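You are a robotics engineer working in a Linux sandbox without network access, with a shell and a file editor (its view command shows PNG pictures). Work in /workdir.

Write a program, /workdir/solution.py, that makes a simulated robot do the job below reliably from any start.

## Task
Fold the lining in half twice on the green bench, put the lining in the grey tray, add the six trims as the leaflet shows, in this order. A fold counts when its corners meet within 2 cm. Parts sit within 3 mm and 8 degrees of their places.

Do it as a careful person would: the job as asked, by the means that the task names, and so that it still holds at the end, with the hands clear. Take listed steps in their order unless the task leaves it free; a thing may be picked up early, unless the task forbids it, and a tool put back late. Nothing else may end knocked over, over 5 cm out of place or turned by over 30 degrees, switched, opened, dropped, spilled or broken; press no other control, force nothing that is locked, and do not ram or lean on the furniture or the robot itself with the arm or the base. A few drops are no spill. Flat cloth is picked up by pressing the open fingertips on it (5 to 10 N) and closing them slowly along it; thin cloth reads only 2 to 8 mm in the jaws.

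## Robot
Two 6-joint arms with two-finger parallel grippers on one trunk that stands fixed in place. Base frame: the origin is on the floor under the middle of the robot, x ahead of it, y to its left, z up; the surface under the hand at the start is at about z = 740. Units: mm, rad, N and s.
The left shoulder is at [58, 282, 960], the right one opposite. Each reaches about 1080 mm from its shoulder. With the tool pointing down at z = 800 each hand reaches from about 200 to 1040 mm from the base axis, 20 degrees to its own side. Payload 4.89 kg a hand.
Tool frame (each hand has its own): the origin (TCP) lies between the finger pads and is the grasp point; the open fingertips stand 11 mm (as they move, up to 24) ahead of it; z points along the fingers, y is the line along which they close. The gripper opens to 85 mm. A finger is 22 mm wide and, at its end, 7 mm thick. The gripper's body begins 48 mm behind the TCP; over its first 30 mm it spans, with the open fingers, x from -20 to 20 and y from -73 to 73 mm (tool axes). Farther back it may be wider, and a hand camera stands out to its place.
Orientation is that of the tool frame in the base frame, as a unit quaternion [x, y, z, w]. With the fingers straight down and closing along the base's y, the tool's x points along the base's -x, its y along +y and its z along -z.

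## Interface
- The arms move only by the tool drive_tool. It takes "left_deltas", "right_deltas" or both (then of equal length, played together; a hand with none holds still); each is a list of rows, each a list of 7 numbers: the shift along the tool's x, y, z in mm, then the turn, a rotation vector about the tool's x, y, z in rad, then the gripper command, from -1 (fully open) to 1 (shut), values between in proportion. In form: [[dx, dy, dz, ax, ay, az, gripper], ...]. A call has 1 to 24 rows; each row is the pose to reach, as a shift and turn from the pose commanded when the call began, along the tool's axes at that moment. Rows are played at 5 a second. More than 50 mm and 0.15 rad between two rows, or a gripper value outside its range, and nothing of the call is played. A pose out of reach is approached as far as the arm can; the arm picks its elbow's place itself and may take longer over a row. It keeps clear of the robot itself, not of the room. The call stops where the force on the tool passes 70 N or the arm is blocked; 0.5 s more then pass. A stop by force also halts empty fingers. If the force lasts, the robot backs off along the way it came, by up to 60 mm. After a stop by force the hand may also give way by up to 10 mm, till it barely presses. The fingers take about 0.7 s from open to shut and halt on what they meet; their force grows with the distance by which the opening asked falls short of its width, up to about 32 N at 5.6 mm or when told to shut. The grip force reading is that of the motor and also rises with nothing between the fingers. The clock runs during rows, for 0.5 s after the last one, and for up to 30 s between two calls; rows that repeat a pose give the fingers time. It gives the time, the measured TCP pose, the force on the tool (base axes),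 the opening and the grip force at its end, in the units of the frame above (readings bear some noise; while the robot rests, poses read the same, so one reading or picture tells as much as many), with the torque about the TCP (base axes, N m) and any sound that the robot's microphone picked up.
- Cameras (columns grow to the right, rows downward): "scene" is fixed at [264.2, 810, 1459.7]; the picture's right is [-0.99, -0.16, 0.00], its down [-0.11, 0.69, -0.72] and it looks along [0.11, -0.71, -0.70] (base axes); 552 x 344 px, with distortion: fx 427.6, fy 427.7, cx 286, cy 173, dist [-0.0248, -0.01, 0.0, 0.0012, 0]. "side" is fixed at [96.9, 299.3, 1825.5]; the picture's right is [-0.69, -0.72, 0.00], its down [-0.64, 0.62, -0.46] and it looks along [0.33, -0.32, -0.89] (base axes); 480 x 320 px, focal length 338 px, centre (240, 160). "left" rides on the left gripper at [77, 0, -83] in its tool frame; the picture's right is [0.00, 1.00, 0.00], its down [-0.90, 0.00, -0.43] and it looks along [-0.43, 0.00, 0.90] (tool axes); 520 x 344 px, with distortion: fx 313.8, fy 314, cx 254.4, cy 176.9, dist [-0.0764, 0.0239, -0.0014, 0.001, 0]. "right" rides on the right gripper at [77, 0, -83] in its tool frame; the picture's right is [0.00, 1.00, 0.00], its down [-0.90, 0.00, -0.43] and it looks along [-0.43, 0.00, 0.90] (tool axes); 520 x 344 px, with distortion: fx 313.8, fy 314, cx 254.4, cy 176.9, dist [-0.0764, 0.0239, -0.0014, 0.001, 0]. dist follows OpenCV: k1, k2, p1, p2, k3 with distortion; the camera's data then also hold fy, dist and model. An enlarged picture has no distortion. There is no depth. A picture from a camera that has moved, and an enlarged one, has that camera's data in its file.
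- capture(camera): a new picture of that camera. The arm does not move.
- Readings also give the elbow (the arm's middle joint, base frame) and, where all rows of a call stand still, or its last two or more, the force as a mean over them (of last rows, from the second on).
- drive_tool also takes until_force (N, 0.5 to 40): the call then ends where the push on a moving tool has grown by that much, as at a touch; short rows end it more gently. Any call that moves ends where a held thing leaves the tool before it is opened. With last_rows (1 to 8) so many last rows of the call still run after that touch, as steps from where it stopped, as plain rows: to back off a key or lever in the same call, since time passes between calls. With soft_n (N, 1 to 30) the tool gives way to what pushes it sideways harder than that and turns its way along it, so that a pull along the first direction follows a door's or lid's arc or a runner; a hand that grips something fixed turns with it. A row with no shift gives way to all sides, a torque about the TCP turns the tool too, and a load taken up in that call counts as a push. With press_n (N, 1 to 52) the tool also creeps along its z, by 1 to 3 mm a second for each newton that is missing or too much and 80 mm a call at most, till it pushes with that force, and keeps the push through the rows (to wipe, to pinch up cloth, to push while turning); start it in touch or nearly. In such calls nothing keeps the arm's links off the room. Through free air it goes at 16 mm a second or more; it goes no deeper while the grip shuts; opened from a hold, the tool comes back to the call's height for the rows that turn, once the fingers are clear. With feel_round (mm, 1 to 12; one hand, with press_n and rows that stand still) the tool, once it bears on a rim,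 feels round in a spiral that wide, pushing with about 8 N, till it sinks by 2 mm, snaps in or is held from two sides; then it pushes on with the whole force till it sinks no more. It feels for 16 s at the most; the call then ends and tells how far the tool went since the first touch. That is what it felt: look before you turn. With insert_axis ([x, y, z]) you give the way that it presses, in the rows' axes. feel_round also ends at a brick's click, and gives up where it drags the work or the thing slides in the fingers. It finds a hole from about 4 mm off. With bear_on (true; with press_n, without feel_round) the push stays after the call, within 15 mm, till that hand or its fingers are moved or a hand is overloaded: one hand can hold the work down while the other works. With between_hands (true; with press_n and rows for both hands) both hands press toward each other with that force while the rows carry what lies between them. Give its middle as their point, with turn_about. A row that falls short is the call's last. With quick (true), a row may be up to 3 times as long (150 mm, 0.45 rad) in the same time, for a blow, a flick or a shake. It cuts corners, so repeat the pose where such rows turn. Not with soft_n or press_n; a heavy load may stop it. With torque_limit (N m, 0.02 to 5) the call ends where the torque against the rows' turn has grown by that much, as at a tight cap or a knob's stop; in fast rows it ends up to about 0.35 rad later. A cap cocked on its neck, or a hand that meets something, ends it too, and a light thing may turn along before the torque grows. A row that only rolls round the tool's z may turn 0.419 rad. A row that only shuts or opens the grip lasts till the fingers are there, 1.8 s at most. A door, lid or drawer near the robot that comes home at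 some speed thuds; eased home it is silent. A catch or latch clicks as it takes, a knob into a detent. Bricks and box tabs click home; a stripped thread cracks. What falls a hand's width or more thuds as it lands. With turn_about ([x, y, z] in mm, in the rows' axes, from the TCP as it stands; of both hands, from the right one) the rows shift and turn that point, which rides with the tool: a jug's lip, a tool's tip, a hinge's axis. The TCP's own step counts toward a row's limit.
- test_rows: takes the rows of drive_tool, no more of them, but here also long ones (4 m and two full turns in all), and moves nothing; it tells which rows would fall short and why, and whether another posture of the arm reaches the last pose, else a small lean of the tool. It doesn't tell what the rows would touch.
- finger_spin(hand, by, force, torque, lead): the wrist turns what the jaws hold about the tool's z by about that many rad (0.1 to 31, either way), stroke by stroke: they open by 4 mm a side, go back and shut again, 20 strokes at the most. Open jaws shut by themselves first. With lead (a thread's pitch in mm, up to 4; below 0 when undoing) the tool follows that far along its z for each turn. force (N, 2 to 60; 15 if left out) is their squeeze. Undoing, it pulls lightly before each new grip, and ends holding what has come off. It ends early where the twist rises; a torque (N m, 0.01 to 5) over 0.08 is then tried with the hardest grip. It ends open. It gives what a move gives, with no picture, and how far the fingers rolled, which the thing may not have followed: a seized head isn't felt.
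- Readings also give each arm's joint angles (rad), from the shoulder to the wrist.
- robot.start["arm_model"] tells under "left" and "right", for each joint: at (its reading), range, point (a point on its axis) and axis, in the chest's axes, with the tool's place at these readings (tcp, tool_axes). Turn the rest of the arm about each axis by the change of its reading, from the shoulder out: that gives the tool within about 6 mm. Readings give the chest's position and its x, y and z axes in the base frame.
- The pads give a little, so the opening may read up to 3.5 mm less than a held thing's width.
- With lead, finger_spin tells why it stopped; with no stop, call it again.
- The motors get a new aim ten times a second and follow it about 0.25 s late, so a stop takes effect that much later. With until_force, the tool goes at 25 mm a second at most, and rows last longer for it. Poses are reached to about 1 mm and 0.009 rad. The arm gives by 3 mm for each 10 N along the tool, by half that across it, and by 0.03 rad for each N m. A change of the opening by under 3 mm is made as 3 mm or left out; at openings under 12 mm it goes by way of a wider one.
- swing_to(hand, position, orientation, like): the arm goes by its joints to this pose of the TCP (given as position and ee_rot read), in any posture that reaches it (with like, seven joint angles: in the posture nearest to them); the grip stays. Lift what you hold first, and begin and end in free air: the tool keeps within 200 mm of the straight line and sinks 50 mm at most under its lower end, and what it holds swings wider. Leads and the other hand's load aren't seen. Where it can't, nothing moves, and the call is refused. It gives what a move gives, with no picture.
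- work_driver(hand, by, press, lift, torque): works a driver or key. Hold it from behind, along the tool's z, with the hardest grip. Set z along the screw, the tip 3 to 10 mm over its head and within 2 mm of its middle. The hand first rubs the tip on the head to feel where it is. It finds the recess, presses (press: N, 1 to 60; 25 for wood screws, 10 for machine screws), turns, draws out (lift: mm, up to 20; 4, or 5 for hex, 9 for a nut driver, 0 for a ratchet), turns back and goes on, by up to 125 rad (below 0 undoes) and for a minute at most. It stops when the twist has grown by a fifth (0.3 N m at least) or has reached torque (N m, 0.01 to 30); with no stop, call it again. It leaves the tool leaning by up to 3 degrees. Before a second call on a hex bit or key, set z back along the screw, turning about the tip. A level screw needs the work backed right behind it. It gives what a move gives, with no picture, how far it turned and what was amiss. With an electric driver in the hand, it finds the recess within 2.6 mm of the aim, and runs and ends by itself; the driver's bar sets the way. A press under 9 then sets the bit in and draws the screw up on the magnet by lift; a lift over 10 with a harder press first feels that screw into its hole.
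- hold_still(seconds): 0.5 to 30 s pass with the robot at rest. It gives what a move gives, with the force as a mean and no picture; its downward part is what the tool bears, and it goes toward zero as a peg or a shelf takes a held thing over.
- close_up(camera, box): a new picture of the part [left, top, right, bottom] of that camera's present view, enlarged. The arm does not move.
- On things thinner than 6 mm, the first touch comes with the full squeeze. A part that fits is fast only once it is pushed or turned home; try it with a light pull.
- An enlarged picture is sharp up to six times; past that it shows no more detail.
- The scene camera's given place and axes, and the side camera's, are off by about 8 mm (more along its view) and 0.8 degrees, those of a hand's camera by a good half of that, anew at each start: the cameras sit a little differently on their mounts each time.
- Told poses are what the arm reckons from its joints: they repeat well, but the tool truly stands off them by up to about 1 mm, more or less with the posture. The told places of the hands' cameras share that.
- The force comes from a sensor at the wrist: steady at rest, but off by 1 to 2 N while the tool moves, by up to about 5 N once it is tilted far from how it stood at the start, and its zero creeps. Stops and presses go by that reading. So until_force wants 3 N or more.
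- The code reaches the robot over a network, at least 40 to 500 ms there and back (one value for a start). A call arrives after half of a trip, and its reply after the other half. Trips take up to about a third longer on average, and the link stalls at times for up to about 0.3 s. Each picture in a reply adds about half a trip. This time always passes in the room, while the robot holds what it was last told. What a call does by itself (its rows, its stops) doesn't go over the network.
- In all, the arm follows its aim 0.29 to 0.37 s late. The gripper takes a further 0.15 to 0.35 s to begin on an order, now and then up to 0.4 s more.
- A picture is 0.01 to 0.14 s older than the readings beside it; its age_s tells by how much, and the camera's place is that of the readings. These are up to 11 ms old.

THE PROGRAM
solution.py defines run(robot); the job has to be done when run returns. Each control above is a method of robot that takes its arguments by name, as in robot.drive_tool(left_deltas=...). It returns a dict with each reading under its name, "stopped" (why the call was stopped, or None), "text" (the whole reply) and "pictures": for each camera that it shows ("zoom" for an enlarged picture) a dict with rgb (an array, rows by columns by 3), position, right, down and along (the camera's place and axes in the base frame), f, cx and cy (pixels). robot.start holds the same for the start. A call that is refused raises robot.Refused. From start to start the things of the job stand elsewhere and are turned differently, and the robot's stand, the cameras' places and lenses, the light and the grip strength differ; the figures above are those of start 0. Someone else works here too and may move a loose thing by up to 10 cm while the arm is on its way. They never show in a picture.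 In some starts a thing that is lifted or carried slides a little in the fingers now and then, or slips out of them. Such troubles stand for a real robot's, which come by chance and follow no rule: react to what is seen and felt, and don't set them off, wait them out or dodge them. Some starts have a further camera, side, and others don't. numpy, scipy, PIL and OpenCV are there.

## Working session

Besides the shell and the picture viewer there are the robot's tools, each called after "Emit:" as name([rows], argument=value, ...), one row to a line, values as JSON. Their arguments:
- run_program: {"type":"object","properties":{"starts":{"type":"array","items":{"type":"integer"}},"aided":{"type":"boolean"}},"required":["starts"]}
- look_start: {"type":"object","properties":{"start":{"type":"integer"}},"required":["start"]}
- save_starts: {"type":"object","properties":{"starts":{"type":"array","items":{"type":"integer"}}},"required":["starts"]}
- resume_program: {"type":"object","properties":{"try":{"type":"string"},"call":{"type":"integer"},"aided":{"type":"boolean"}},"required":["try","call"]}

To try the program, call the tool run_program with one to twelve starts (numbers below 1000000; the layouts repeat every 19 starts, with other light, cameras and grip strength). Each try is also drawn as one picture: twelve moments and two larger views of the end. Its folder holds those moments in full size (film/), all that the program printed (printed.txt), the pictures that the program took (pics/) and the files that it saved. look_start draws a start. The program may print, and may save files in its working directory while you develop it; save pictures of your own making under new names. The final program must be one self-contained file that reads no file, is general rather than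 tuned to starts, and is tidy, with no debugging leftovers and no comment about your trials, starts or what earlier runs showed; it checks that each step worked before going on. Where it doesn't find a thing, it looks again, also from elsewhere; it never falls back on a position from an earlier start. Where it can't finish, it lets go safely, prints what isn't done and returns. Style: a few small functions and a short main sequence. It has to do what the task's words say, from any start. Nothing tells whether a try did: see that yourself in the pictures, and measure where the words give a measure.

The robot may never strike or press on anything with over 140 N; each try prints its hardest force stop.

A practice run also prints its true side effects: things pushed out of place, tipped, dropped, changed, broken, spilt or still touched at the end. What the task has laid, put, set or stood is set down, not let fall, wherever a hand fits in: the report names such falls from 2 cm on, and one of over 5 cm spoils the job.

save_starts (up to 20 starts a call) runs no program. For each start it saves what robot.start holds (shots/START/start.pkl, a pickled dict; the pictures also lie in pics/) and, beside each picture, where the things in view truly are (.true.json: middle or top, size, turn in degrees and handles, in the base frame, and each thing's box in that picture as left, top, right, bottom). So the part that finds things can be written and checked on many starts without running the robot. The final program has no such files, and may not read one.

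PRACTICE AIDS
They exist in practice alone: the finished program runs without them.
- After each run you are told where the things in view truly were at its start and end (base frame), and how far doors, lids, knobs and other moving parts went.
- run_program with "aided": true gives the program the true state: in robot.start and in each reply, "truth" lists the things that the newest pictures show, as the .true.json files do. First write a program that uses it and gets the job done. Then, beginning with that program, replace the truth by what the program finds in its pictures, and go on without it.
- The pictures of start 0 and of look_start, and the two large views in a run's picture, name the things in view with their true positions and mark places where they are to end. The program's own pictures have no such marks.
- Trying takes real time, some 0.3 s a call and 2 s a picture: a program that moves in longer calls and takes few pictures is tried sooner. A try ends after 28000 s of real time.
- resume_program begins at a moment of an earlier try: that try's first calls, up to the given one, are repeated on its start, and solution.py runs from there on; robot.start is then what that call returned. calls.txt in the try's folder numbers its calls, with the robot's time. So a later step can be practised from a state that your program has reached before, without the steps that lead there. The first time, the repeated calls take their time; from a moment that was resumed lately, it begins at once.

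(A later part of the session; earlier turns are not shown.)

```bash
cd /workdir && python3 tmp/cl.py 084; grep -h "^VARIANT\|^LAY\|RESULT FAILED" runs/084_*/log.txt | cut -c1-260
```

```text
575 strokes [(50, 6), (50, 6), (50, 40), (50, 60)], w 40, f 8 ootttX!tottFrST t 414 h 38 T L (8,-1) R (4,-5) up (1,1,3) ins (30,20) true (28,24) (28,24) | (163,163) r1 (4,-4) (-4,-4) (-2,-1) = 8 g 6.0 | (158,159) r3 (5,-1) (-4,-2) (1,16) = 18 
576 strokes [(50, 6), (50, 55), (0, 6), (0, 55)], w 50, f 8 oooottttttFrST t 385 h 13 T L (6,-7) R (2,-10) up (-2,6,0) ins (30,21) true (32,18) (33,24) | (161,163) r7 (2,-6) (0,-1) (3,1) = 7 g 6.0 | (167,155) r-2 (2,-2) (-3,-1) (9,14) = 19 
577 strokes [(50, 6), (50, 6), (50, 40), (50, 60)], w 40, f 8 oootttttttFrST t 386 h -2 T L (7,-11) R (-3,-10) up (-1,9,-2) ins (29,22) true (28,16) (30,24) | (163,164) r10 (-1,-7) (-9,-3) (-5,-5) = 9 g 6.7 | (161,158) r2 (-1,-1) (-8,-1) (0,15) = 17 
578 strokes [(15, 6), (15, 55), (55, 6), (55, 55)], w 50, f 8 oooottttttFrST t 428 h -17 T L (5,-11) R (-2,-9) up (0,10,-2) ins (30,22) true (26,13) (29,22) | (166,164) r12 (-2,-9) (-18,-17) (-9,-11) = 24 g 7.0 | (163,158) r0 (1,6) (-10,1) (2,21) = 23 
579 strokes [(40, 6), (40, 55), (40, 6), (40, 55)], w 50, f 14 ootottttFrST t 382 h -29 T L (5,-9) R (1,-10) up (-2,6,-2) ins (30,22) true (27,18) (31,26) | (163,164) r9 (1,-8) (-6,-3) (0,-3) = 8 g 7.1 | (160,159) r1 (2,0) (-4,3) (7,20) = 21 
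580 strokes [(40, 6), (40, 55), (40, 6), (40, 55)], w 50, f 14 ooottotttF!!! t 260 h 32 T L (1,-2) R (6,-7) FAILED the lining is not in the fingers
581 strokes [(50, 6), (50, 55), (0, 6), (0, 55)], w 50, f 8 ooottttX!tX!tX!tX!tttFrST t 447 h 41 T L (9,0) R (2,-5) up (1,0,2) ins (30,21) true (30,22) (30,22) | (161,161) r12 (2,-4) (-4,-4) (0,1) = 7 g 4.8 | (165,157) r-3 (1,-1) (-19,-4) (-9,11) = 20 
582 strokes [(15, 6), (15, 55), (55, 6), (55, 55)], w 50, f 8 oooootototFrST t 464 h -19 T L (3,7) R (5,5) up (12,-8,-1) ins (30,21) true (30,14) (26,25) | (166,160) r16 (5,6) (-13,-5) (-5,13) = 21 g 4.1 | (164,157) r-1 (1,11) (-18,1) (-13,17) = 21 
583 strokes [(15, 6), (15, 55), (55, 6), (55, 55)], w 50, f 8 oooootttFrST t 360 h -18 T L (5,-11) R (3,-7) up (-1,10,-2) ins (29,22) true (27,15) (29,23) | (166,162) r13 (3,-6) (-8,-5) (-2,-6) = 11 g 7.5 | (163,159) r0 (2,1) (-9,1) (4,19) = 22 
584 strokes [(50, 6), (50, 55), (0, 6), (0, 55)], w 50, f 8 oootoottttttFrST t 465 h -22 T L (5,-3) R (0,0) up (-1,2,-2) ins (29,21) true (27,21) (29,23) | (164,160) r12 (-2,0) (-9,1) (-4,2) = 9 g 6.8 | (162,158) r3 (-2,1) (-7,2) (3,20) = 20 
585 strokes [(50, 6), (50, 6), (50, 40), (50, 60)], w 40, f 8 ooottttttFrST t 362 h -14 T L (5,-4) R (-2,-1) up (0,5,-1) ins (29,22) true (27,20) (30,24) | (163,160) r11 (-1,-2) (-9,0) (-5,0) = 9 g 3.9 | (160,156) r0 (-2,0) (-9,-1) (-1,16) = 18 
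586 strokes [(40, 6), (40, 55), (40, 6), (40, 55)], w 50, f 14 oooootttttFrST t 406 h -21 T L (7,-8) R (1,-8) up (3,8,0) ins (30,21) true (30,15) (30,23) | (163,162) r12 (-1,-5) (-15,-7) (-7,-5) = 17 g 3.2 | (160,158) r0 (1,2) (-9,-1) (2,16) = 20 
VARIANT 6 {'strokes': [(50, 6), (50, 6), (50, 40), (50, 60)], 'w': 40, 'f': 8}
LAY packet L area 0.27 c[ 423.2 -140.1] size[162.6 162.7] fill 0.979 rot 1  (4,-4) (-4,-4) (-2,-1) = 8 z [1 2 2 3] L1 [  43 -593] g 20.0 F [-0.7  0.6  0.3]
LAY shut (5,-5) (-3,-5) (0,0) = 8 z [1 2 2 3] L1 [ 80 -88] g 6.0 F [-1.   4.1 13.1]
LAY up (4,-3) (-3,-4) (1,14) = 18 z [1 2 3 3] L1 [ 82 -86] g 4.7 F [-1.   0.5 -0.5]
LAY in (5,0) (-4,-1) (0,18) = 19 z [7 8 8 9] L1 [  84 -105] g 4.7 F [-1.1 -0.2  0.2]
LAY tray L area 0.25 c[365.8 171.1] size[158.5 158.9] fill 0.947 rot 3  (5,-1) (-4,-2) (1,16) = 18 z [7 8 8 9] L1 [ 56 -75] g 85.3 F [-0.8  0.5  0.6]
LAY stroke 50 6 size [159.  158.3] top 764.0 (4,-2) (-6,-3) (-5,7) = 12 z [ 7  8  8 10] L1 [ 58 -83] g 85.3 F [-0.6  0.2  0.3]
LAY stroke 50 6 size [160.7 156.6] top 763.0 (5,0) (-5,-3) (-8,2) = 13 z [7 7 8 9] L1 [  64 -106] g 85.3 F [-1.1  0.5  0. ]
LAY stroke 50 40 size [159.4 157.7] top 767.0 (4,1) (-5,-3) (-8,-4) = 15 z [ 7 10  9 18] L1 [  70 -101] g 85.3 F [-0.3  0.8 -0.8]
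LAY stroke 50 60 size [160.6 156.7] top 776.0 (6,1) (-3,-2) (-6,-3) = 17 z [ 7  9 11 20] L1 [  71 -115] g 84.8 F [-0.2  1.  -0.5]
VARIANT 8 {'strokes': [(50, 6), (50, 55), (0, 6), (0, 55)], 'w': 50, 'f': 8}
LAY packet L area 0.27 c[ 406.  -170.1] size[161.1 163. ] fill 0.983 rot 7  (2,-6) (0,-1) (3,1) = 7 z [1 2 3 4] L1 [ -39 -615] g 20.4 F [-0.3 -0.2  0.2]
LAY shut (1,-7) (0,-3) (3,-1) = 7 z [1 2 3 3] L1 [ 73 -90] g 6.0 F [-0.4  4.1 11.4]
LAY up (2,-6) (0,-2) (6,6) = 13 z [1 2 3 4] L1 [ 72 -83] g 4.0 F [ 0.5 -0.9 -0.1]
LAY in (2,-2) (-3,-1) (9,15) = 20 z [7 8 9 8] L1 [  69 -108] g 4.0 F [-0.2 -0.7  0.5]
LAY tray L area 0.25 c[357.   68.3] size[166.9 155. ] fill 0.915 rot -2  (2,-2) (-3,-1) (9,14) = 19 z [7 8 9 8] L1 [ 47 -73] g 85.2 F [-0.3 -0.4  0.6]
LAY stroke 50 6 size [166.6 158.7] top 767.0 (3,-3) (-2,-1) (10,14) = 19 z [7 8 9 9] L1 [ 48 -99] g 85.2 F [-0.3 -0.3 -0.4]
LAY stroke 50 55 size [166.9 158.9] top 767.0 (1,-1) (-3,-2) (10,14) = 20 z [6 7 9 9] L1 [  54 -110] g 85.2 F [-0.6 -0.2 -0.1]
LAY stroke 0 6 size [166.4 157.3] top 764.0 (2,0) (-3,-1) (10,3) = 14 z [6 7 8 9] L1 [  54 -112] g 85.2 F [-0.7 -1.  -0.4]
LAY stroke 0 55 size [167.2 157.5] top 763.0 (2,0) (-3,-1) (11,2) = 14 z [ 6  7  8 10] L1 [  54 -113] g 85.2 F [-0.5 -0.6 -0.4]
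VARIANT 10 {'strokes': [(50, 6), (50, 6), (50, 40), (50, 60)], 'w': 40, 'f': 8}
LAY packet L area 0.27 c[ 398.9 -172.3] size[162.8 163.6] fill 0.973 rot 10  (-1,-7) (-9,-3) (-5,-5) = 9 z [1 1 2 3] L1 [ -71 -606] g 20.4 F [0.1 0.  0. ]
LAY shut (-1,-7) (-8,-3) (-5,-3) = 8 z [1 1 2 3] L1 [ 79 -90] g 6.7 F [-0.1  3.7 12.2]
LAY up (-1,-6) (-8,-3) (-1,8) = 14 z [1 1 2 3] L1 [ 78 -85] g 3.9 F [ 0.5  0.3 -0.1]
LAY in (-1,-2) (-7,-1) (-1,15) = 17 z [ 7  7  8 10] L1 [  79 -108] g 3.9 F [ 0.4 -0.3  0.4]
LAY tray L area 0.25 c[361.9  69. ] size[160.7 158.4] fill 0.940 rot 2  (-1,-1) (-8,-1) (0,15) = 17 z [ 7  7  8 10] L1 [ 53 -77] g 85.1 F [-0.5 -0.9  0. ]
LAY stroke 50 6 size [162.4 158. ] top 764.0 (-1,-1) (-8,-1) (-6,3) = 8 z [ 7  7  8 10] L1 [ 56 -94] g 85.1 F [ 0.1 -0.7 -0.3]
LAY stroke 50 6 size [162.9 157.3] top 763.0 (-2,-2) (-9,-4) (-9,-2) = 10 z [ 6  7  8 10] L1 [  63 -106] g 85.1 F [-0.4 -0.9  0.1]
LAY stroke 50 40 size [163.5 154.6] top 772.0 (-1,0) (-7,-4) (-6,-4) = 11 z [ 7 13 12 16] L1 [  70 -100] g 85.1 F [-0.2 -0.9 -0.2]
LAY stroke 50 60 size [161.5 157.7] top 776.0 (-2,-1) (-8,-4) (-7,-4) = 15 z [ 7 14 15 20] L1 [  78 -113] g 85.1 F [-0.1 -0.8  0.3]
VARIANT 9 {'strokes': [(15, 6), (15, 55), (55, 6), (55, 55)], 'w': 50, 'f': 8}
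LAY packet L area 0.27 c[ 384.7 -135.1] size[166.3 164.4] fill 0.962 rot 12  (-2,-9) (-18,-17) (-9,-11) = 24 z [1 1 1 5] L1 [ -90 -553] g 20.0 F [-0.5  0.2 -0.1]
LAY shut (-3,-9) (-18,-16) (-9,-8) = 24 z [1 1 1 6] L1 [ 82 -89] g 7.0 F [-1.3  1.8 12.5]
LAY up (-3,-8) (-16,-15) (-4,3) = 21 z [1 1 2 3] L1 [ 83 -76] g 3.7 F [-0.7 -0.2 -0.3]
LAY in (1,6) (-10,1) (2,21) = 23 z [ 7  7  9 10] L1 [  79 -110] g 3.7 F [-0.7 -0.3  0.3]
LAY tray L area 0.24 c[412.2 118.6] size[163.1 158. ] fill 0.902 rot 0  (1,6) (-10,1) (2,21) = 23 z [ 7  7  8 10] L1 [ 54 -76] g 85.1 F [ 0.5 -0.9  1.1]
LAY stroke 15 6 size [162.2 164.1] top 769.0 (1,6) (-10,1) (7,25) = 29 z [ 7  7  8 10] L1 [ 54 -88] g 85.1 F [ 0.6 -1.1  1.1]
LAY stroke 15 55 size [162.4 163. ] top 766.0 (0,6) (-11,1) (6,23) = 27 z [ 7  7  8 10] L1 [  54 -104] g 85.1 F [ 0.1 -1.   1.1]
LAY stroke 55 6 size [161.8 159.5] top 766.0 (-2,0) (-14,-2) (0,12) = 21 z [ 6  8  9 16] L1 [  64 -111] g 85.1 F [ 0.6 -1.1  1. ]
LAY stroke 55 55 size [161.6 160.3] top 769.0 (-2,0) (-13,-2) (1,0) = 24 z [ 6  8  9 29] L1 [  63 -112] g 85.1 F [ 0.4 -1.1  1.6]
VARIANT 3 {'strokes': [(40, 6), (40, 55), (40, 6), (40, 55)], 'w': 50, 'f': 14}
LAY packet L area 0.27 c[401.7 -93.2] size[163.1 164.2] fill 0.970 rot 9  (1,-8) (-6,-3) (0,-3) = 8 z [1 1 2 3] L1 [ -45 -531] g 20.0 F [ 0.7 -0.2 -0.3]
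LAY shut (1,-8) (-5,-2) (0,-1) = 8 z [1 1 2 3] L1 [ 81 -90] g 7.1 F [ 0.4  3.9 11.5]
LAY up (1,-8) (-6,-3) (4,13) = 21 z [1 1 2 4] L1 [ 79 -87] g 6.4 F [ 1.7 -0.3 -0.7]
LAY in (2,0) (-4,3) (7,21) = 22 z [7 8 9 8] L1 [  75 -112] g 6.4 F [ 0.9 -0.4 -0.6]
LAY tray L area 0.25 c[361.  217.6] size[160.5 159. ] fill 0.932 rot 1  (2,0) (-4,3) (7,20) = 21 z [7 8 9 9] L1 [ 50 -81] g 85.3 F [ 1.  -1.   0.3]
LAY stroke 40 6 size [161.3 159. ] top 760.0 (2,-1) (-6,0) (0,7) = 9 z [7 8 9 9] L1 [ 56 -73] g 84.8 F [ 1.5 -1.5  0.2]
LAY stroke 40 55 size [161.5 159.1] top 760.0 (2,-1) (-5,0) (-1,6) = 7 z [7 8 9 9] L1 [ 55 -77] g 85.3 F [1.6 0.5 0.3]
LAY stroke 40 6 size [162.  158.9] top 760.0 (2,-1) (-5,1) (-1,6) = 7 z [7 8 9 9] L1 [ 55 -99] g 85.3 F [ 1.8 -1.  -0.6]
LAY stroke 40 55 size [161.3 159.3] top 760.0 (1,-2) (-6,0) (-4,-1) = 7 z [ 7  7  9 10] L1 [  64 -109] g 85.3 F [ 2.1 -1.1 -0.3]
VARIANT 7 {'strokes': [(40, 6), (40, 55), (40, 6), (40, 55)], 'w': 50, 'f': 14}
RESULT FAILED the lining is not in the fingers
VARIANT 0 {'strokes': [(50, 6), (50, 55), (0, 6), (0, 55)], 'w': 50, 'f': 8}
LAY packet L area 0.27 c[ 399.  -128.6] size[160.7 161.1] fill 0.990 rot 12  (2,-4) (-4,-4) (0,1) = 7 z [1 1 2 4] L1 [ -83 -560] g 19.6 F [ 0.4  0.3 -0.1]
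LAY shut (2,-4) (-4,-4) (1,1) = 7 z [1 1 2 3] L1 [ 72 -91] g 4.8 F [ 0.3  3.8 11.5]
LAY up (2,-4) (-13,-1) (-5,8) = 15 z [1 2 3 4] L1 [ 68 -93] g 4.3 F [ 0.2  0.9 -0.9]
LAY in (1,-1) (-19,-2) (-8,13) = 20 z [ 7  8  8 10] L1 [  72 -111] g 4.3 F [ 0.  -0.4  0.1]
LAY tray L area 0.25 c[359.9 170.4] size[165.4 156.8] fill 0.937 rot -3  (1,-1) (-19,-4) (-9,11) = 20 z [ 7  8  8 10] L1 [ 52 -76] g 85.2 F [0.1 0.3 0. ]
LAY stroke 50 6 size [168.1 157.3] top 764.0 (1,-1) (-19,-6) (-14,2) = 21 z [7 8 8 9] L1 [ 58 -90] g 85.2 F [-0.2  0.8 -0.1]
LAY stroke 50 55 size [169.6 155.8] top 764.0 (1,1) (-19,-6) (-13,-4) = 21 z [ 6  7  8 10] L1 [  66 -105] g 85.2 F [-0.2  0.7  0. ]
LAY stroke 0 6 size [166.7 158.1] top 765.0 (4,2) (-17,-4) (-10,-2) = 21 z [ 7 11  8 11] L1 [  63 -108] g 85.2 F [ 0.   0.5 -0.4]
LAY stroke 0 55 size [166.7 157.8] top 773.0 (3,1) (-15,-3) (-10,-2) = 18 z [ 7 12 10 19] L1 [  60 -111] g 84.8 F [ 0.4  0.1 -0.3]
VARIANT 1 {'strokes': [(15, 6), (15, 55), (55, 6), (55, 55)], 'w': 50, 'f': 8}
LAY packet L area 0.27 c[ 400.4 -143.8] size[166.5 159.8] fill 0.963 rot 16  (5,6) (-13,-5) (-5,13) = 21 z [ 1  1  2 12] L1 [-119 -565] g 20.1 F [0.3 0.2 0. ]
LAY shut (4,6) (-13,-7) (-7,9) = 21 z [ 1  1  2 10] L1 [ 73 -90] g 4.1 F [-1.1  2.5 10.9]
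LAY up (4,7) (-15,-5) (-11,11) = 22 z [1 2 3 5] L1 [ 74 -76] g 4.1 F [ 0.5 -0.2 -0.2]
LAY in (2,11) (-18,1) (-14,17) = 22 z [ 8  8  9 12] L1 [  72 -104] g 4.1 F [ 0.5 -0.2  0.3]
LAY tray L area 0.24 c[409.6 120.9] size[164.2 157.2] fill 0.876 rot -1  (1,11) (-18,1) (-13,17) = 21 z [ 8  8  9 12] L1 [ 51 -75] g 85.2 F [-0.7  0.6  0.1]
LAY stroke 15 6 size [164.8 159.1] top 771.0 (2,10) (-17,-1) (-8,16) = 21 z [ 8  8  9 12] L1 [ 54 -83] g 85.2 F [-0.8  0.5 -0.5]
LAY stroke 15 55 size [164.4 157.6] top 771.0 (1,10) (-17,-1) (-8,12) = 21 z [ 8  8  9 12] L1 [  59 -107] g 85.2 F [-0.8  0.4  0.3]
LAY stroke 55 6 size [165.9 160.2] top 770.0 (2,10) (-19,-6) (-11,4) = 25 z [ 8  8  9 12] L1 [  57 -102] g 85.2 F [-0.7 -0.2  0.2]
LAY stroke 55 55 size [166.  158.1] top 769.0 (1,9) (-19,-4) (-11,2) = 24 z [ 7  8  8 12] L1 [  62 -113] g 85.2 F [-0.3  0.3 -0.1]
VARIANT 5 {'strokes': [(15, 6), (15, 55), (55, 6), (55, 55)], 'w': 50, 'f': 8}
LAY packet L area 0.27 c[ 392.1 -130.9] size[166.4 162.5] fill 0.968 rot 13  (3,-6) (-8,-5) (-2,-6) = 11 z [1 2 3 4] L1 [ -90 -558] g 20.0 F [ 0.2 -0.2  0.3]
LAY shut (3,-6) (-9,-6) (-2,-6) = 11 z [1 2 3 4] L1 [ 80 -89] g 7.5 F [-0.7  4.5 12.9]
LAY up (2,-6) (-9,-6) (2,8) = 17 z [1 2 3 3] L1 [ 78 -85] g 6.0 F [-0.8 -0.3 -0.9]
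LAY in (2,2) (-9,1) (4,19) = 22 z [7 7 8 8] L1 [  76 -112] g 6.0 F [-0.6  0.4  1.1]
LAY tray L area 0.26 c[360.4 169.6] size[163. 159.] fill 0.951 rot 0  (2,1) (-9,1) (4,19) = 22 z [7 7 8 8] L1 [ 52 -80] g 85.2 F [1.4 0.4 0.9]
LAY stroke 15 6 size [164. 161.] top 764.0 (3,0) (-9,-2) (1,6) = 12 z [7 8 9 9] L1 [ 52 -78] g 85.2 F [0.9 0.2 0.8]
LAY stroke 15 55 size [165. 160.] top 764.0 (2,-1) (-10,-2) (-1,4) = 12 z [7 8 9 9] L1 [ 53 -93] g 85.2 F [ 1.4 -0.1  0.3]
LAY stroke 55 6 size [165.3 160.6] top 763.0 (2,-1) (-10,-3) (-2,4) = 12 z [7 8 9 9] L1 [  57 -107] g 85.2 F [0.6 0.8 0.4]
LAY stroke 55 55 size [165.5 159.8] top 763.0 (2,0) (-9,-2) (-4,-1) = 11 z [ 6  7  8 15] L1 [  61 -110] g 85.2 F [2.2 0.6 0.2]
VARIANT 4 {'strokes': [(50, 6), (50, 55), (0, 6), (0, 55)], 'w': 50, 'f': 8}
LAY packet L area 0.27 c[ 395.  -127.2] size[164.5 159.9] fill 0.986 rot 12  (-2,0) (-9,1) (-4,2) = 9 z [1 2 3 3] L1 [ -80 -562] g 20.5 F [ 0.1 -0.6  0.1]
LAY shut (-1,0) (-9,0) (-3,1) = 9 z [1 2 3 3] L1 [ 81 -90] g 6.8 F [-1.3  4.6 12.2]
LAY up (-2,1) (-9,1) (1,14) = 16 z [1 2 3 3] L1 [ 84 -88] g 4.0 F [-0.1 -0.3 -0.9]
LAY in (-1,0) (-7,1) (2,19) = 20 z [7 8 9 9] L1 [  83 -108] g 4.0 F [-0.5  0.2  0.2]
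LAY tray L area 0.25 c[363.9 163.8] size[161.7 158.3] fill 0.922 rot 3  (-2,1) (-7,2) (3,20) = 20 z [7 8 9 9] L1 [ 56 -82] g 84.9 F [-0.3  0.1  0.5]
LAY stroke 50 6 size [166.4 163.9] top 767.0 (-2,1) (-7,1) (13,25) = 31 z [7 8 9 7] L1 [ 59 -99] g 85.2 F [0.3 0.7 0.6]
LAY stroke 50 55 size [167.5 164.7] top 766.0 (-2,1) (-7,1) (15,27) = 34 z [7 8 9 7] L1 [  53 -112] g 85.2 F [0.3 0.5 0.2]
LAY stroke 0 6 size [164.7 162.5] top 766.0 (0,0) (-5,-1) (15,18) = 27 z [ 6  8 11  7] L1 [  58 -111] g 85.2 F [-0.1  0.4  0. ]
LAY stroke 0 55 size [161.9 160.4] top 764.0 (-1,0) (-6,0) (13,7) = 20 z [ 7  8 10  7] L1 [  52 -116] g 85.2 F [0.  0.7 0.2]
VARIANT 2 {'strokes': [(50, 6), (50, 6), (50, 40), (50, 60)], 'w': 40, 'f': 8}
LAY packet L area 0.27 c[ 394.8 -129.5] size[162.8 160. ] fill 0.985 rot 11  (-1,-2) (-9,0) (-5,0) = 9 z [1 1 2 3] L1 [ -75 -564] g 19.9 F [ 0.5 -0.4  0.2]
LAY shut (-1,-1) (-8,-1) (-6,1) = 8 z [1 1 2 3] L1 [ 82 -91] g 3.9 F [-0.3  1.8 11.3]
LAY up (-2,-1) (-8,0) (-3,10) = 11 z [1 1 2 3] L1 [ 81 -88] g 3.5 F [ 0.4 -0.9 -0.1]
LAY in (-1,0) (-8,0) (0,17) = 18 z [7 8 9 9] L1 [  80 -109] g 3.5 F [ 0.6 -0.6  0.4]
LAY tray L area 0.24 c[414.1 115.6] size[160. 156.] fill 0.933 rot 0  (-2,0) (-9,-1) (-1,16) = 18 z [7 8 9 9] L1 [ 58 -79] g 85.0 F [-0.2 -0.1 -0.3]
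LAY stroke 50 6 size [161.3 157.3] top 761.0 (-2,0) (-10,-2) (-7,4) = 10 z [7 8 9 9] L1 [ 60 -97] g 85.0 F [ 0.2 -0.4 -0.5]
LAY stroke 50 6 size [162.3 154.7] top 768.0 (-1,0) (-7,-3) (-7,-2) = 8 z [6 7 8 9] L1 [  70 -102] g 85.0 F [ 0.3 -0.2 -0.7]
LAY stroke 50 40 size [159.4 157.2] top 783.0 (0,0) (-6,-2) (-2,0) = 6 z [ 7  8 10 12] L1 [ 85 -89] g 85.0 F [ 0.5 -0.3  0. ]
LAY stroke 50 60 size [159.1 156.5] top 776.0 (2,0) (-7,-4) (-4,-4) = 12 z [ 7  7 15  9] L1 [  91 -128] g 85.0 F [-0.1 -0.3 -0.2]
VARIANT 11 {'strokes': [(40, 6), (40, 55), (40, 6), (40, 55)], 'w': 50, 'f': 14}
LAY packet L area 0.27 c[ 392.1 -127.2] size[163.1 161.9] fill 0.973 rot 12  (-1,-5) (-15,-7) (-7,-5) = 17 z [ 1  1  7 13] L1 [ -79 -555] g 19.9 F [ 0.2 -0.2  0.6]
LAY shut (1,-6) (-13,-9) (-6,-2) = 17 z [ 1  1  7 12] L1 [ 79 -91] g 3.2 F [ 0.3  0.3 10.5]
LAY up (0,-6) (-10,-8) (-2,6) = 16 z [1 1 7 4] L1 [ 78 -79] g 3.2 F [-0.1 -0.4 -0.6]
LAY in (1,2) (-9,0) (1,17) = 19 z [ 7  7 10  9] L1 [  75 -109] g 3.2 F [-0.1 -0.4  0.3]
LAY tray L area 0.26 c[409.5 122.7] size[160. 158.] fill 0.970 rot 0  (1,2) (-9,-1) (2,16) = 20 z [ 7  7 10  9] L1 [ 51 -76] g 85.1 F [ 0.6 -0.4 -1.4]
LAY stroke 40 6 size [161.7 158.3] top 764.0 (1,2) (-8,-1) (-2,8) = 10 z [7 7 8 9] L1 [ 52 -73] g 85.1 F [ 0.7 -0.5 -0.2]
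LAY stroke 40 55 size [162.5 159. ] top 763.0 (1,2) (-8,-1) (-3,6) = 9 z [7 7 8 9] L1 [ 54 -79] g 85.1 F [ 0.3  0.1 -1.3]
LAY stroke 40 6 size [163. 157.] top 763.0 (1,1) (-8,-2) (-3,6) = 9 z [7 7 8 9] L1 [ 55 -87] g 85.1 F [ 0.8  0.1 -0.8]
LAY stroke 40 55 size [163.2 158.3] top 762.0 (1,1) (-9,-2) (-5,4) = 10 z [7 7 8 9] L1 [  60 -101] g 85.1 F [ 1.1  0.7 -0.5]
```

```bash
cd /workdir && wc -l dev/p*.py dev/e59.py dev/e60.py dev/dbg.py && cat dev/p5_fold.py dev/p8_main.py dev/e60.py dev/e59.py
```

```text
  349 dev/p1_core.py
  117 dev/p2_clothsee.py
   99 dev/p3_survey.py
  175 dev/p4_spread.py
  172 dev/p5_fold.py
  171 dev/p6_trimsee.py
  300 dev/p7_trims.py
   43 dev/p8_main.py
   27 dev/e59.py
   28 dev/e60.py
  134 dev/dbg.py
 1615 total


# ---------------------------------------------------------------- folding the lining

V = dict(pace=13, depth=61., tip=-2, away=(-75, 0, 50), glide=[(215, 148, 0), (135, 118, 3), (40, 32, 10), (0, 8, 10)], speed=20, tuck=999, lift=(68, -58, 134), force=12, swing=32, tilt=60, azimuth=-100, ll=11, over=7, slack=9, a1=30, h3=12, regrip=44, sweep=((25, 20, 1), (45, 25, 0.5)))


def first_fold(rig, bench, ends):
    """Lifts the lining by the ends of its middle line and drapes it towards the robot; tells where the crease ends."""
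    across = ends['left'] - ends['right']
    half = np.linalg.norm(across) / 2
    pinch(rig, {hand: (end - SIGN[hand] * unit(across) * INSET, tool(heading(across) - 90 - 90 * SIGN[hand]))
                for hand, end in ends.items()}, 42.)
    crease = np.array([max(370, bench.site[0] - 115), bench.site[1]])

    def poses(hand, *way):
        return [off_body(hand, at(crease + [x, SIGN[hand] * (half - INSET)], BENCH + height),
                         turn(Y, -trail * (hand == 'right')) @ tool(-90 * SIGN[hand])) for x, height, trail in way]

    rig.move({hand: [(rig.place(hand) + 155 * Z, None), *poses(hand, V['glide'][0])] for hand in HANDS}, step=15)
    rig.wait(1.5)
    holding(rig, HANDS)
    note('hang')
    rig.move({hand: poses(hand, *V['glide'][1:]) for hand in HANDS}, step=V['speed'])
    end = rig.tips('left')[:2]
    rig.grip(HANDS, 8, 14, 24, 24, 24)
    rig.move({hand: [(rig.place(hand) - rig.axes(hand)[:, 2] * 45, None)] for hand in HANDS}, step=8)
    return end


def is_strip(lining):
    return np.abs(lining.size - [SIDE / 2 + 3, SIDE + 4]).max() < 9 and lining.fill > 0.94


def raise_end(rig, end):
    """The right hand takes the standing crease at its left end and lifts it; tells where the two corners stand out."""
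    rig.opening['right'] = V['regrip']
    rig.move({'right': [by_tips(at(end, BENCH + height), tool(90)) for height in (150, 30)]})
    rig.go('right', *by_tips(at(end, BENCH + 5), tool(90)), step=8)
    rig.grip(['right'], *np.linspace(V['regrip'], 0, 8)[1:], 0, 0, 0)
    holding(rig, ['right'])
    lift = [by_tips(at(end, BENCH) + np.multiply(V['lift'], [k * k, k * k, k]),
                    turn(Y, -20 * k) @ turn(X, V['swing'] * k) @ tool(90)) for k in (1 / 3, 2 / 3, 1)]
    for attempt in range(3):
        rig.move({'right': lift[1::-1] + lift[1:] if attempt else lift}, step=10)
        holding(rig, ['right'])
        corner, parted = sight_corners(rig)
        if parted < 18:
            break
    return corner


def sight_corners(rig):
    """Where the raised corners are, seen from two sides, and how far they have parted."""
    top = rig.tips('right') - INSET * rig.axes('right')[:, 0]
    guess = top + 135 * rig.axes('right')[:, 2]
    rig.opening['left'] = 60
    rig.go('left', guess + [0, 150, 190], tool(45, -25))
    places, rays, parted = [], [], 0
    for aside in (-15, 115):
        rig.go('left', guess + [aside, 75, 125], tool(90, -42))
        rig.wait()
        view = rig.look('left')
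        tips = hanging_tips(view, guess)
        places, rays = places + [view.place], rays + [unit(tips.mean(0))]
        parted = max(parted, np.linalg.norm(np.ptp(tips, axis=0)) * np.linalg.norm(guess - view.place))
    corner, miss = meeting(places, rays)
    note('corner', corner, round(miss), round(parted), top)
    if miss > 12 or abs(np.linalg.norm(corner - top) - 140) > 25:
        raise Failed('the corners of the lining were not found')
    return corner, parted


def take_corners(rig, corner):
    """The left hand takes both layers beside the raised corners; tells how far from the corners it holds them."""
    top = rig.tips('right') - INSET * rig.axes('right')[:, 0]
    pointing = at(bearing(V['azimuth']) * np.sin(np.radians(V['tilt'])), -np.cos(np.radians(V['tilt'])))

    def grasp(back):
        down = unit(corner - top)
        up = -unit(down - pointing * (down @ pointing))
        return by_tips(corner - 30 * down + pointing * (20 - back), np.c_[up, np.cross(pointing, up), pointing])

    rig.go('left', *grasp(45), step=30)
    rig.go('left', *grasp(0), step=8)
    rig.grip(['left'], *np.linspace(60, 0, 10)[1:], 0, 0, 0)
    holding(rig, HANDS)
    note('held', rig)
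    return np.abs((corner - rig.tips('left')) @ rig.axes('left'))[[0, 2]]


def sight_tail(rig, guess):
    """The outer corner of the strip's end that lies on the bench, and the direction of that end."""
    rig.wait()
    seen = Lining(rig.look('left'), BENCH + 3)
    corner = min(seen.corners(), key=lambda c: np.linalg.norm(c.place - guess)) if seen.area else None
    if corner is None or np.linalg.norm(corner.place - guess) > 45:
        raise Failed('the other end of the lining was not seen')
    edges = [unit(corner.place - seen.outline[(corner.index + k) % len(seen.outline)]) for k in (-70, 70)]
    return corner.place, max(edges, key=lambda edge: edge[0])


def second_fold(rig, bench, strip, inset):
    """Draws the strip towards the tray by its held end, and lays this end on the other."""
    width = np.linalg.norm(rig.tips('left') - rig.tips('right')) - 3

    def tips(xy, height, over, trail, ahead=X[:2], slack=0):
        """Both hands' fingertips and axes; `over` is how far the end has been turned over, in degrees."""
        square = turn(Z, heading(ahead))
        return {'left': (at(xy, BENCH + height), square @ turn(Y, V['ll']) @ turn(X, trail) @ tool()),
                'right': (at(xy - ahead * (width - slack), BENCH + height + 2),
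                          square @ turn(Y, np.interp(over, [135, 170], [-18, -10])) @ tool(90 - over))}

    def carry(*stages):
        rig.move({hand: [by_tips(*stage[hand]) for stage in stages] for hand in HANDS}, step=12)
        holding(rig, HANDS)

    x = strip.edge(strip.middle, strip.ahead)[0] - inset[0]
    tail = np.array([x + inset[0], np.clip(-200, *bench.site[1] + [-40, 35])])
    start = {hand: (rig.tips(hand), rig.axes(hand)) for hand in HANDS}
    level = tips(np.array([x, start['right'][0][1] + 20]), 115, 55, -30)
    stages = []
    for k in np.linspace(0.2, 1, 5):
        mixed = {hand: start[hand][0] * (1 - k) + level[hand][0] * k for hand in HANDS}
        mixed['left'] = mixed['right'] + unit(mixed['left'] - mixed['right']) * width
        stages.append({hand: (mixed[hand], blend(start[hand][1], level[hand][1], k)) for hand in HANDS})
    carry(*stages, tips(np.array([x, tail[1] + 170]), 150, 70, -15), tips(np.array([x, tail[1] + 150]), 185, 85, -2))
    corner, ahead = sight_tail(rig, tail)
    trail = next(t for t in range(V['a1'], -1, -3) if t < 3 or np.linalg.norm(
        wrist('left', *by_tips(*tips(corner - [inset[0], -inset[1]], 12, 180, t, ahead)['left']))[0][:2] - SHOULDER['left']) < REACH)
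    for leg, stages in enumerate(([(130, 140, 100, 0.2, 0), (65, 100, 135, 0.5, 0.5), (35, 62, 155, 0.8, 1)],
                                  [(12, 38, 172, 1, 1), (0, 12, 180, 1, 1)])):
        if leg:
            corner, ahead = sight_tail(rig, corner)
        back = leftward(ahead)
        goal = corner - ahead * (inset[0] + 5) + back * (inset[1] + V['over'])
        note('tail', corner, heading(ahead), width, inset, trail)
        carry(*[tips(goal + back * short, height, over, trail * share, ahead, 9 * slack) for short, height, over, share, slack in stages])
    note('down', rig)
    rig.grip(['right'], 8, 14, 20, 20, 20)
    out = -unit(rig.axes('right')[:, 2] + 0.2 * at(ahead, 0))
    rig.shift(['right'], 45 * out, step=6)
    rig.shift(['right'], 60 * Z)
    rig.go('right', *off_body('right', rig.tips('right') + V['away'], rig.axes('right')))
    rig.shift(['right'], 120 * Z)
    rig.grip(['left'], 8, 14, 20, 20, 20)
    rig.move({'left': [by_tips(*tips(goal - back * way, height, 180, trail * share, ahead)['left']) for way, height, share in V['sweep']]}, step=5)
    rig.shift(['left'], 40 * Z, step=10)
    rig.move({'left': [(rig.place('left') + [20, 30, 80], None), (rig.place('left') + [40, 300, 200], tool())]})
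    return corner + (back - ahead) * SIDE / 4


def is_packet(lining):
    return np.abs(lining.size - SIDE / 2 - 5).max() < 16 and lining.fill > 0.88


def put_in_tray(rig, packet, home, back):
    """Gathers the packet's spine between the fingers and draws it over the tray's wall, to lie at `home`."""
    spine = packet.edge(packet.middle, packet.across)
    depth, opening = V['depth'], V['depth'] + 8.
    axes = tool(heading(packet.ahead))
    pinch(rig, {'left': (spine + packet.across * (opening / 2 - depth), turn(at(packet.ahead, 0), V['tip']) @ axes)}, opening, -1, V['force'])
    held = rig.tips('left')[:2]
    end, square = home + back * (packet.size[1] / 2 - depth + 18), tool(heading(back) - 90)
    note('stage', 'shut')
    rig.move({'left': [by_tips(at(held + packet.across * far, BENCH + height), axes) for far, height in ((5, 25), (25, 50))]}, step=12)
    note('stage', 'up')
    rig.move({'left': [by_tips(at(end - back * short, BENCH + height), square) for short, height in ((150, 50), (40, 42), (0, 16))]}, step=12)
    holding(rig, ['left'])
    note('stage', 'in')
    rig.grip(['left'], 8, 14, 20, 26, 26, 26)
    rig.shift(['left'], 80 * Z, step=15)


# ---------------------------------------------------------------- the job

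def fold_lining(rig, bench):
    """Spreads the lining and folds it twice; tells how it lies then."""
    end = first_fold(rig, bench, spread_out(rig, bench))
    strip = find_lining(rig, end + [60, -140])
    if not is_strip(strip):
        raise Failed('the first fold has come out askew')
    packet = find_lining(rig, second_fold(rig, bench, strip, take_corners(rig, raise_end(rig, end))))
    if not is_packet(packet):
        raise Failed('the second fold has come out askew')
    return packet


def stow_lining(rig, packet):
    """Puts the folded lining in the tray's compartment; tells where the tray is."""
    park(rig, 'right')
    tray = find_tray(rig)
    home = tray.point(COMPARTMENT)[:2]
    put_in_tray(rig, packet, home, tray.axes[:2, 1])
    packet = Lining(rig.look_at('left', at(home, BENCH), 300), 750)
    note('stowed', packet)
    return tray


def run(robot):
    rig = Rig(robot)
    to_do = ['fold the lining', 'put it in the tray'] + [f'add the {shape.name}' for shape, _, _ in KIT]
    try:
        packet = fold_lining(rig, survey(rig))
        to_do.pop(0)
        tray = stow_lining(rig, packet)
        to_do.pop(0)
        for done in range(len(KIT)):
            add_trim(rig, tray, KIT[:done])
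            to_do.pop(0)
    except (Failed, robot.Refused) as failure:
        print(f'Stopped, as {failure}. Not done: {", ".join(to_do)}.')
        put_down(rig)
    with suppress(Failed, robot.Refused):
        rig.rise(HANDS, TRAVEL - 100)
def stroke(rig, anchor, back, w0, force):
    axes = tool(heading(back) - 90)
    openings = [w0] * 5 + [*np.linspace(w0, OPEN, 10)[1:], OPEN, OPEN]
    centre = anchor - back * (w0 / 2 + 3.5)
    rig.opening['left'] = w0
    rig.go('left', *by_tips(at(centre, BENCH + 55), axes))
    rig.go('left', *by_tips(at(centre, BENCH + 10), axes), step=10)
    rig.press({'left': [[0, (w0 - now) / 2, 0, 0, 0, 0, now] for now in openings]}, force)
    s = st(rig, ['left'])
    rig.shift(['left'], 50 * Z, step=15)
    return s
def run(robot):
    v = variant([dict(strokes=[(50, 6), (50, 55), (0, 6), (0, 55)], w=50, f=8), dict(strokes=[(15, 6), (15, 55), (55, 6), (55, 55)], w=50, f=8),
                 dict(strokes=[(50, 6), (50, 6), (50, 40), (50, 60)], w=40, f=8), dict(strokes=[(40, 6), (40, 55), (40, 6), (40, 55)], w=50, f=14)], 'e60')
    V['depth'] = 66.
    rig = Rig(robot)
    try:
        packet = fold_lining(rig, survey(rig))
        tray = stow_lining(rig, packet); home = tray.point(COMPARTMENT)[:2]; ahead, back = tray.axes[:2, 0], tray.axes[:2, 1]
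        packet = Lining(rig.look('left'), 750)
        for s, d in v['strokes']:
            info = stroke(rig, packet.edge(packet.middle + s * ahead, back) - back * d, back, v['w'], v['f'])
            packet = Lining(rig.look_at('left', at(home, BENCH), 300), 750)
            layers(f'stroke {s} {d} size {packet.size} top {truth("lining")[0]["top_z"]}', packet.ahead); log('   ', info)
    except Failed as e: log('RESULT FAILED', e)
    except Exception:
        import traceback; log('RESULT CRASH', traceback.format_exc()[-600:])
CAP[0] = 450
_ff, _sf, _pit, _run, _at = first_fold, second_fold, put_in_tray, run, add_trim
_fl = find_lining; _stage = ['']; _ends = [None]
def first_fold(rig, bench, ends):
    tlog('RESULT flat'); _ends[0] = (tcorners(), ends); r = _ff(rig, bench, ends); _stage[0] = 'strip'; return r
def second_fold(*a):
    r = _sf(*a); _stage[0] = 'packet'; return r
def find_lining(rig, *a):
    r = _fl(rig, *a)
    if _stage[0] == 'strip': tlog('RESULT strip ' + str(is_strip(r)) + str(r.size)); order(*_ends[0])
    if _stage[0] == 'packet': layers('packet ' + _short(r).split('[\'')[0], r.ahead); tlog('RESULT packet')
    _stage[0] = ''
    return r
_note = note
def note(tag, *a):
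    if tag == 'stowed': layers('tray ' + _short(a[0]).split('[\'')[0], a[0].ahead); tlog('RESULT tray')
    else: _note(tag, *a)
def add_trim(rig, tray, placed):
    _at(rig, tray, placed); log('RESULT', KIT[len(placed)][0].name, rig.state['clock'])
_sv = survey
def survey(rig):
    b = _sv(rig); keep(rig, b); log('site', b.site, 'spot', b.spot, 'wall', b.wall); return b
trace('find_lining', 'first_fold', 'raise_end', 'take_corners', 'second_fold', 'put_in_tray', 'survey', 'put_down', 'opening_pull', 'towing_pull', 'fold_lining', 'stow_lining', 'add_trim', 'find_tray', state=('pinch', 'slide'))
def run(robot):
    try: _run(robot)
    except Exception:
        import traceback; log('RESULT CRASH', traceback.format_exc()[-600:])
CAP[0] = 1100
```

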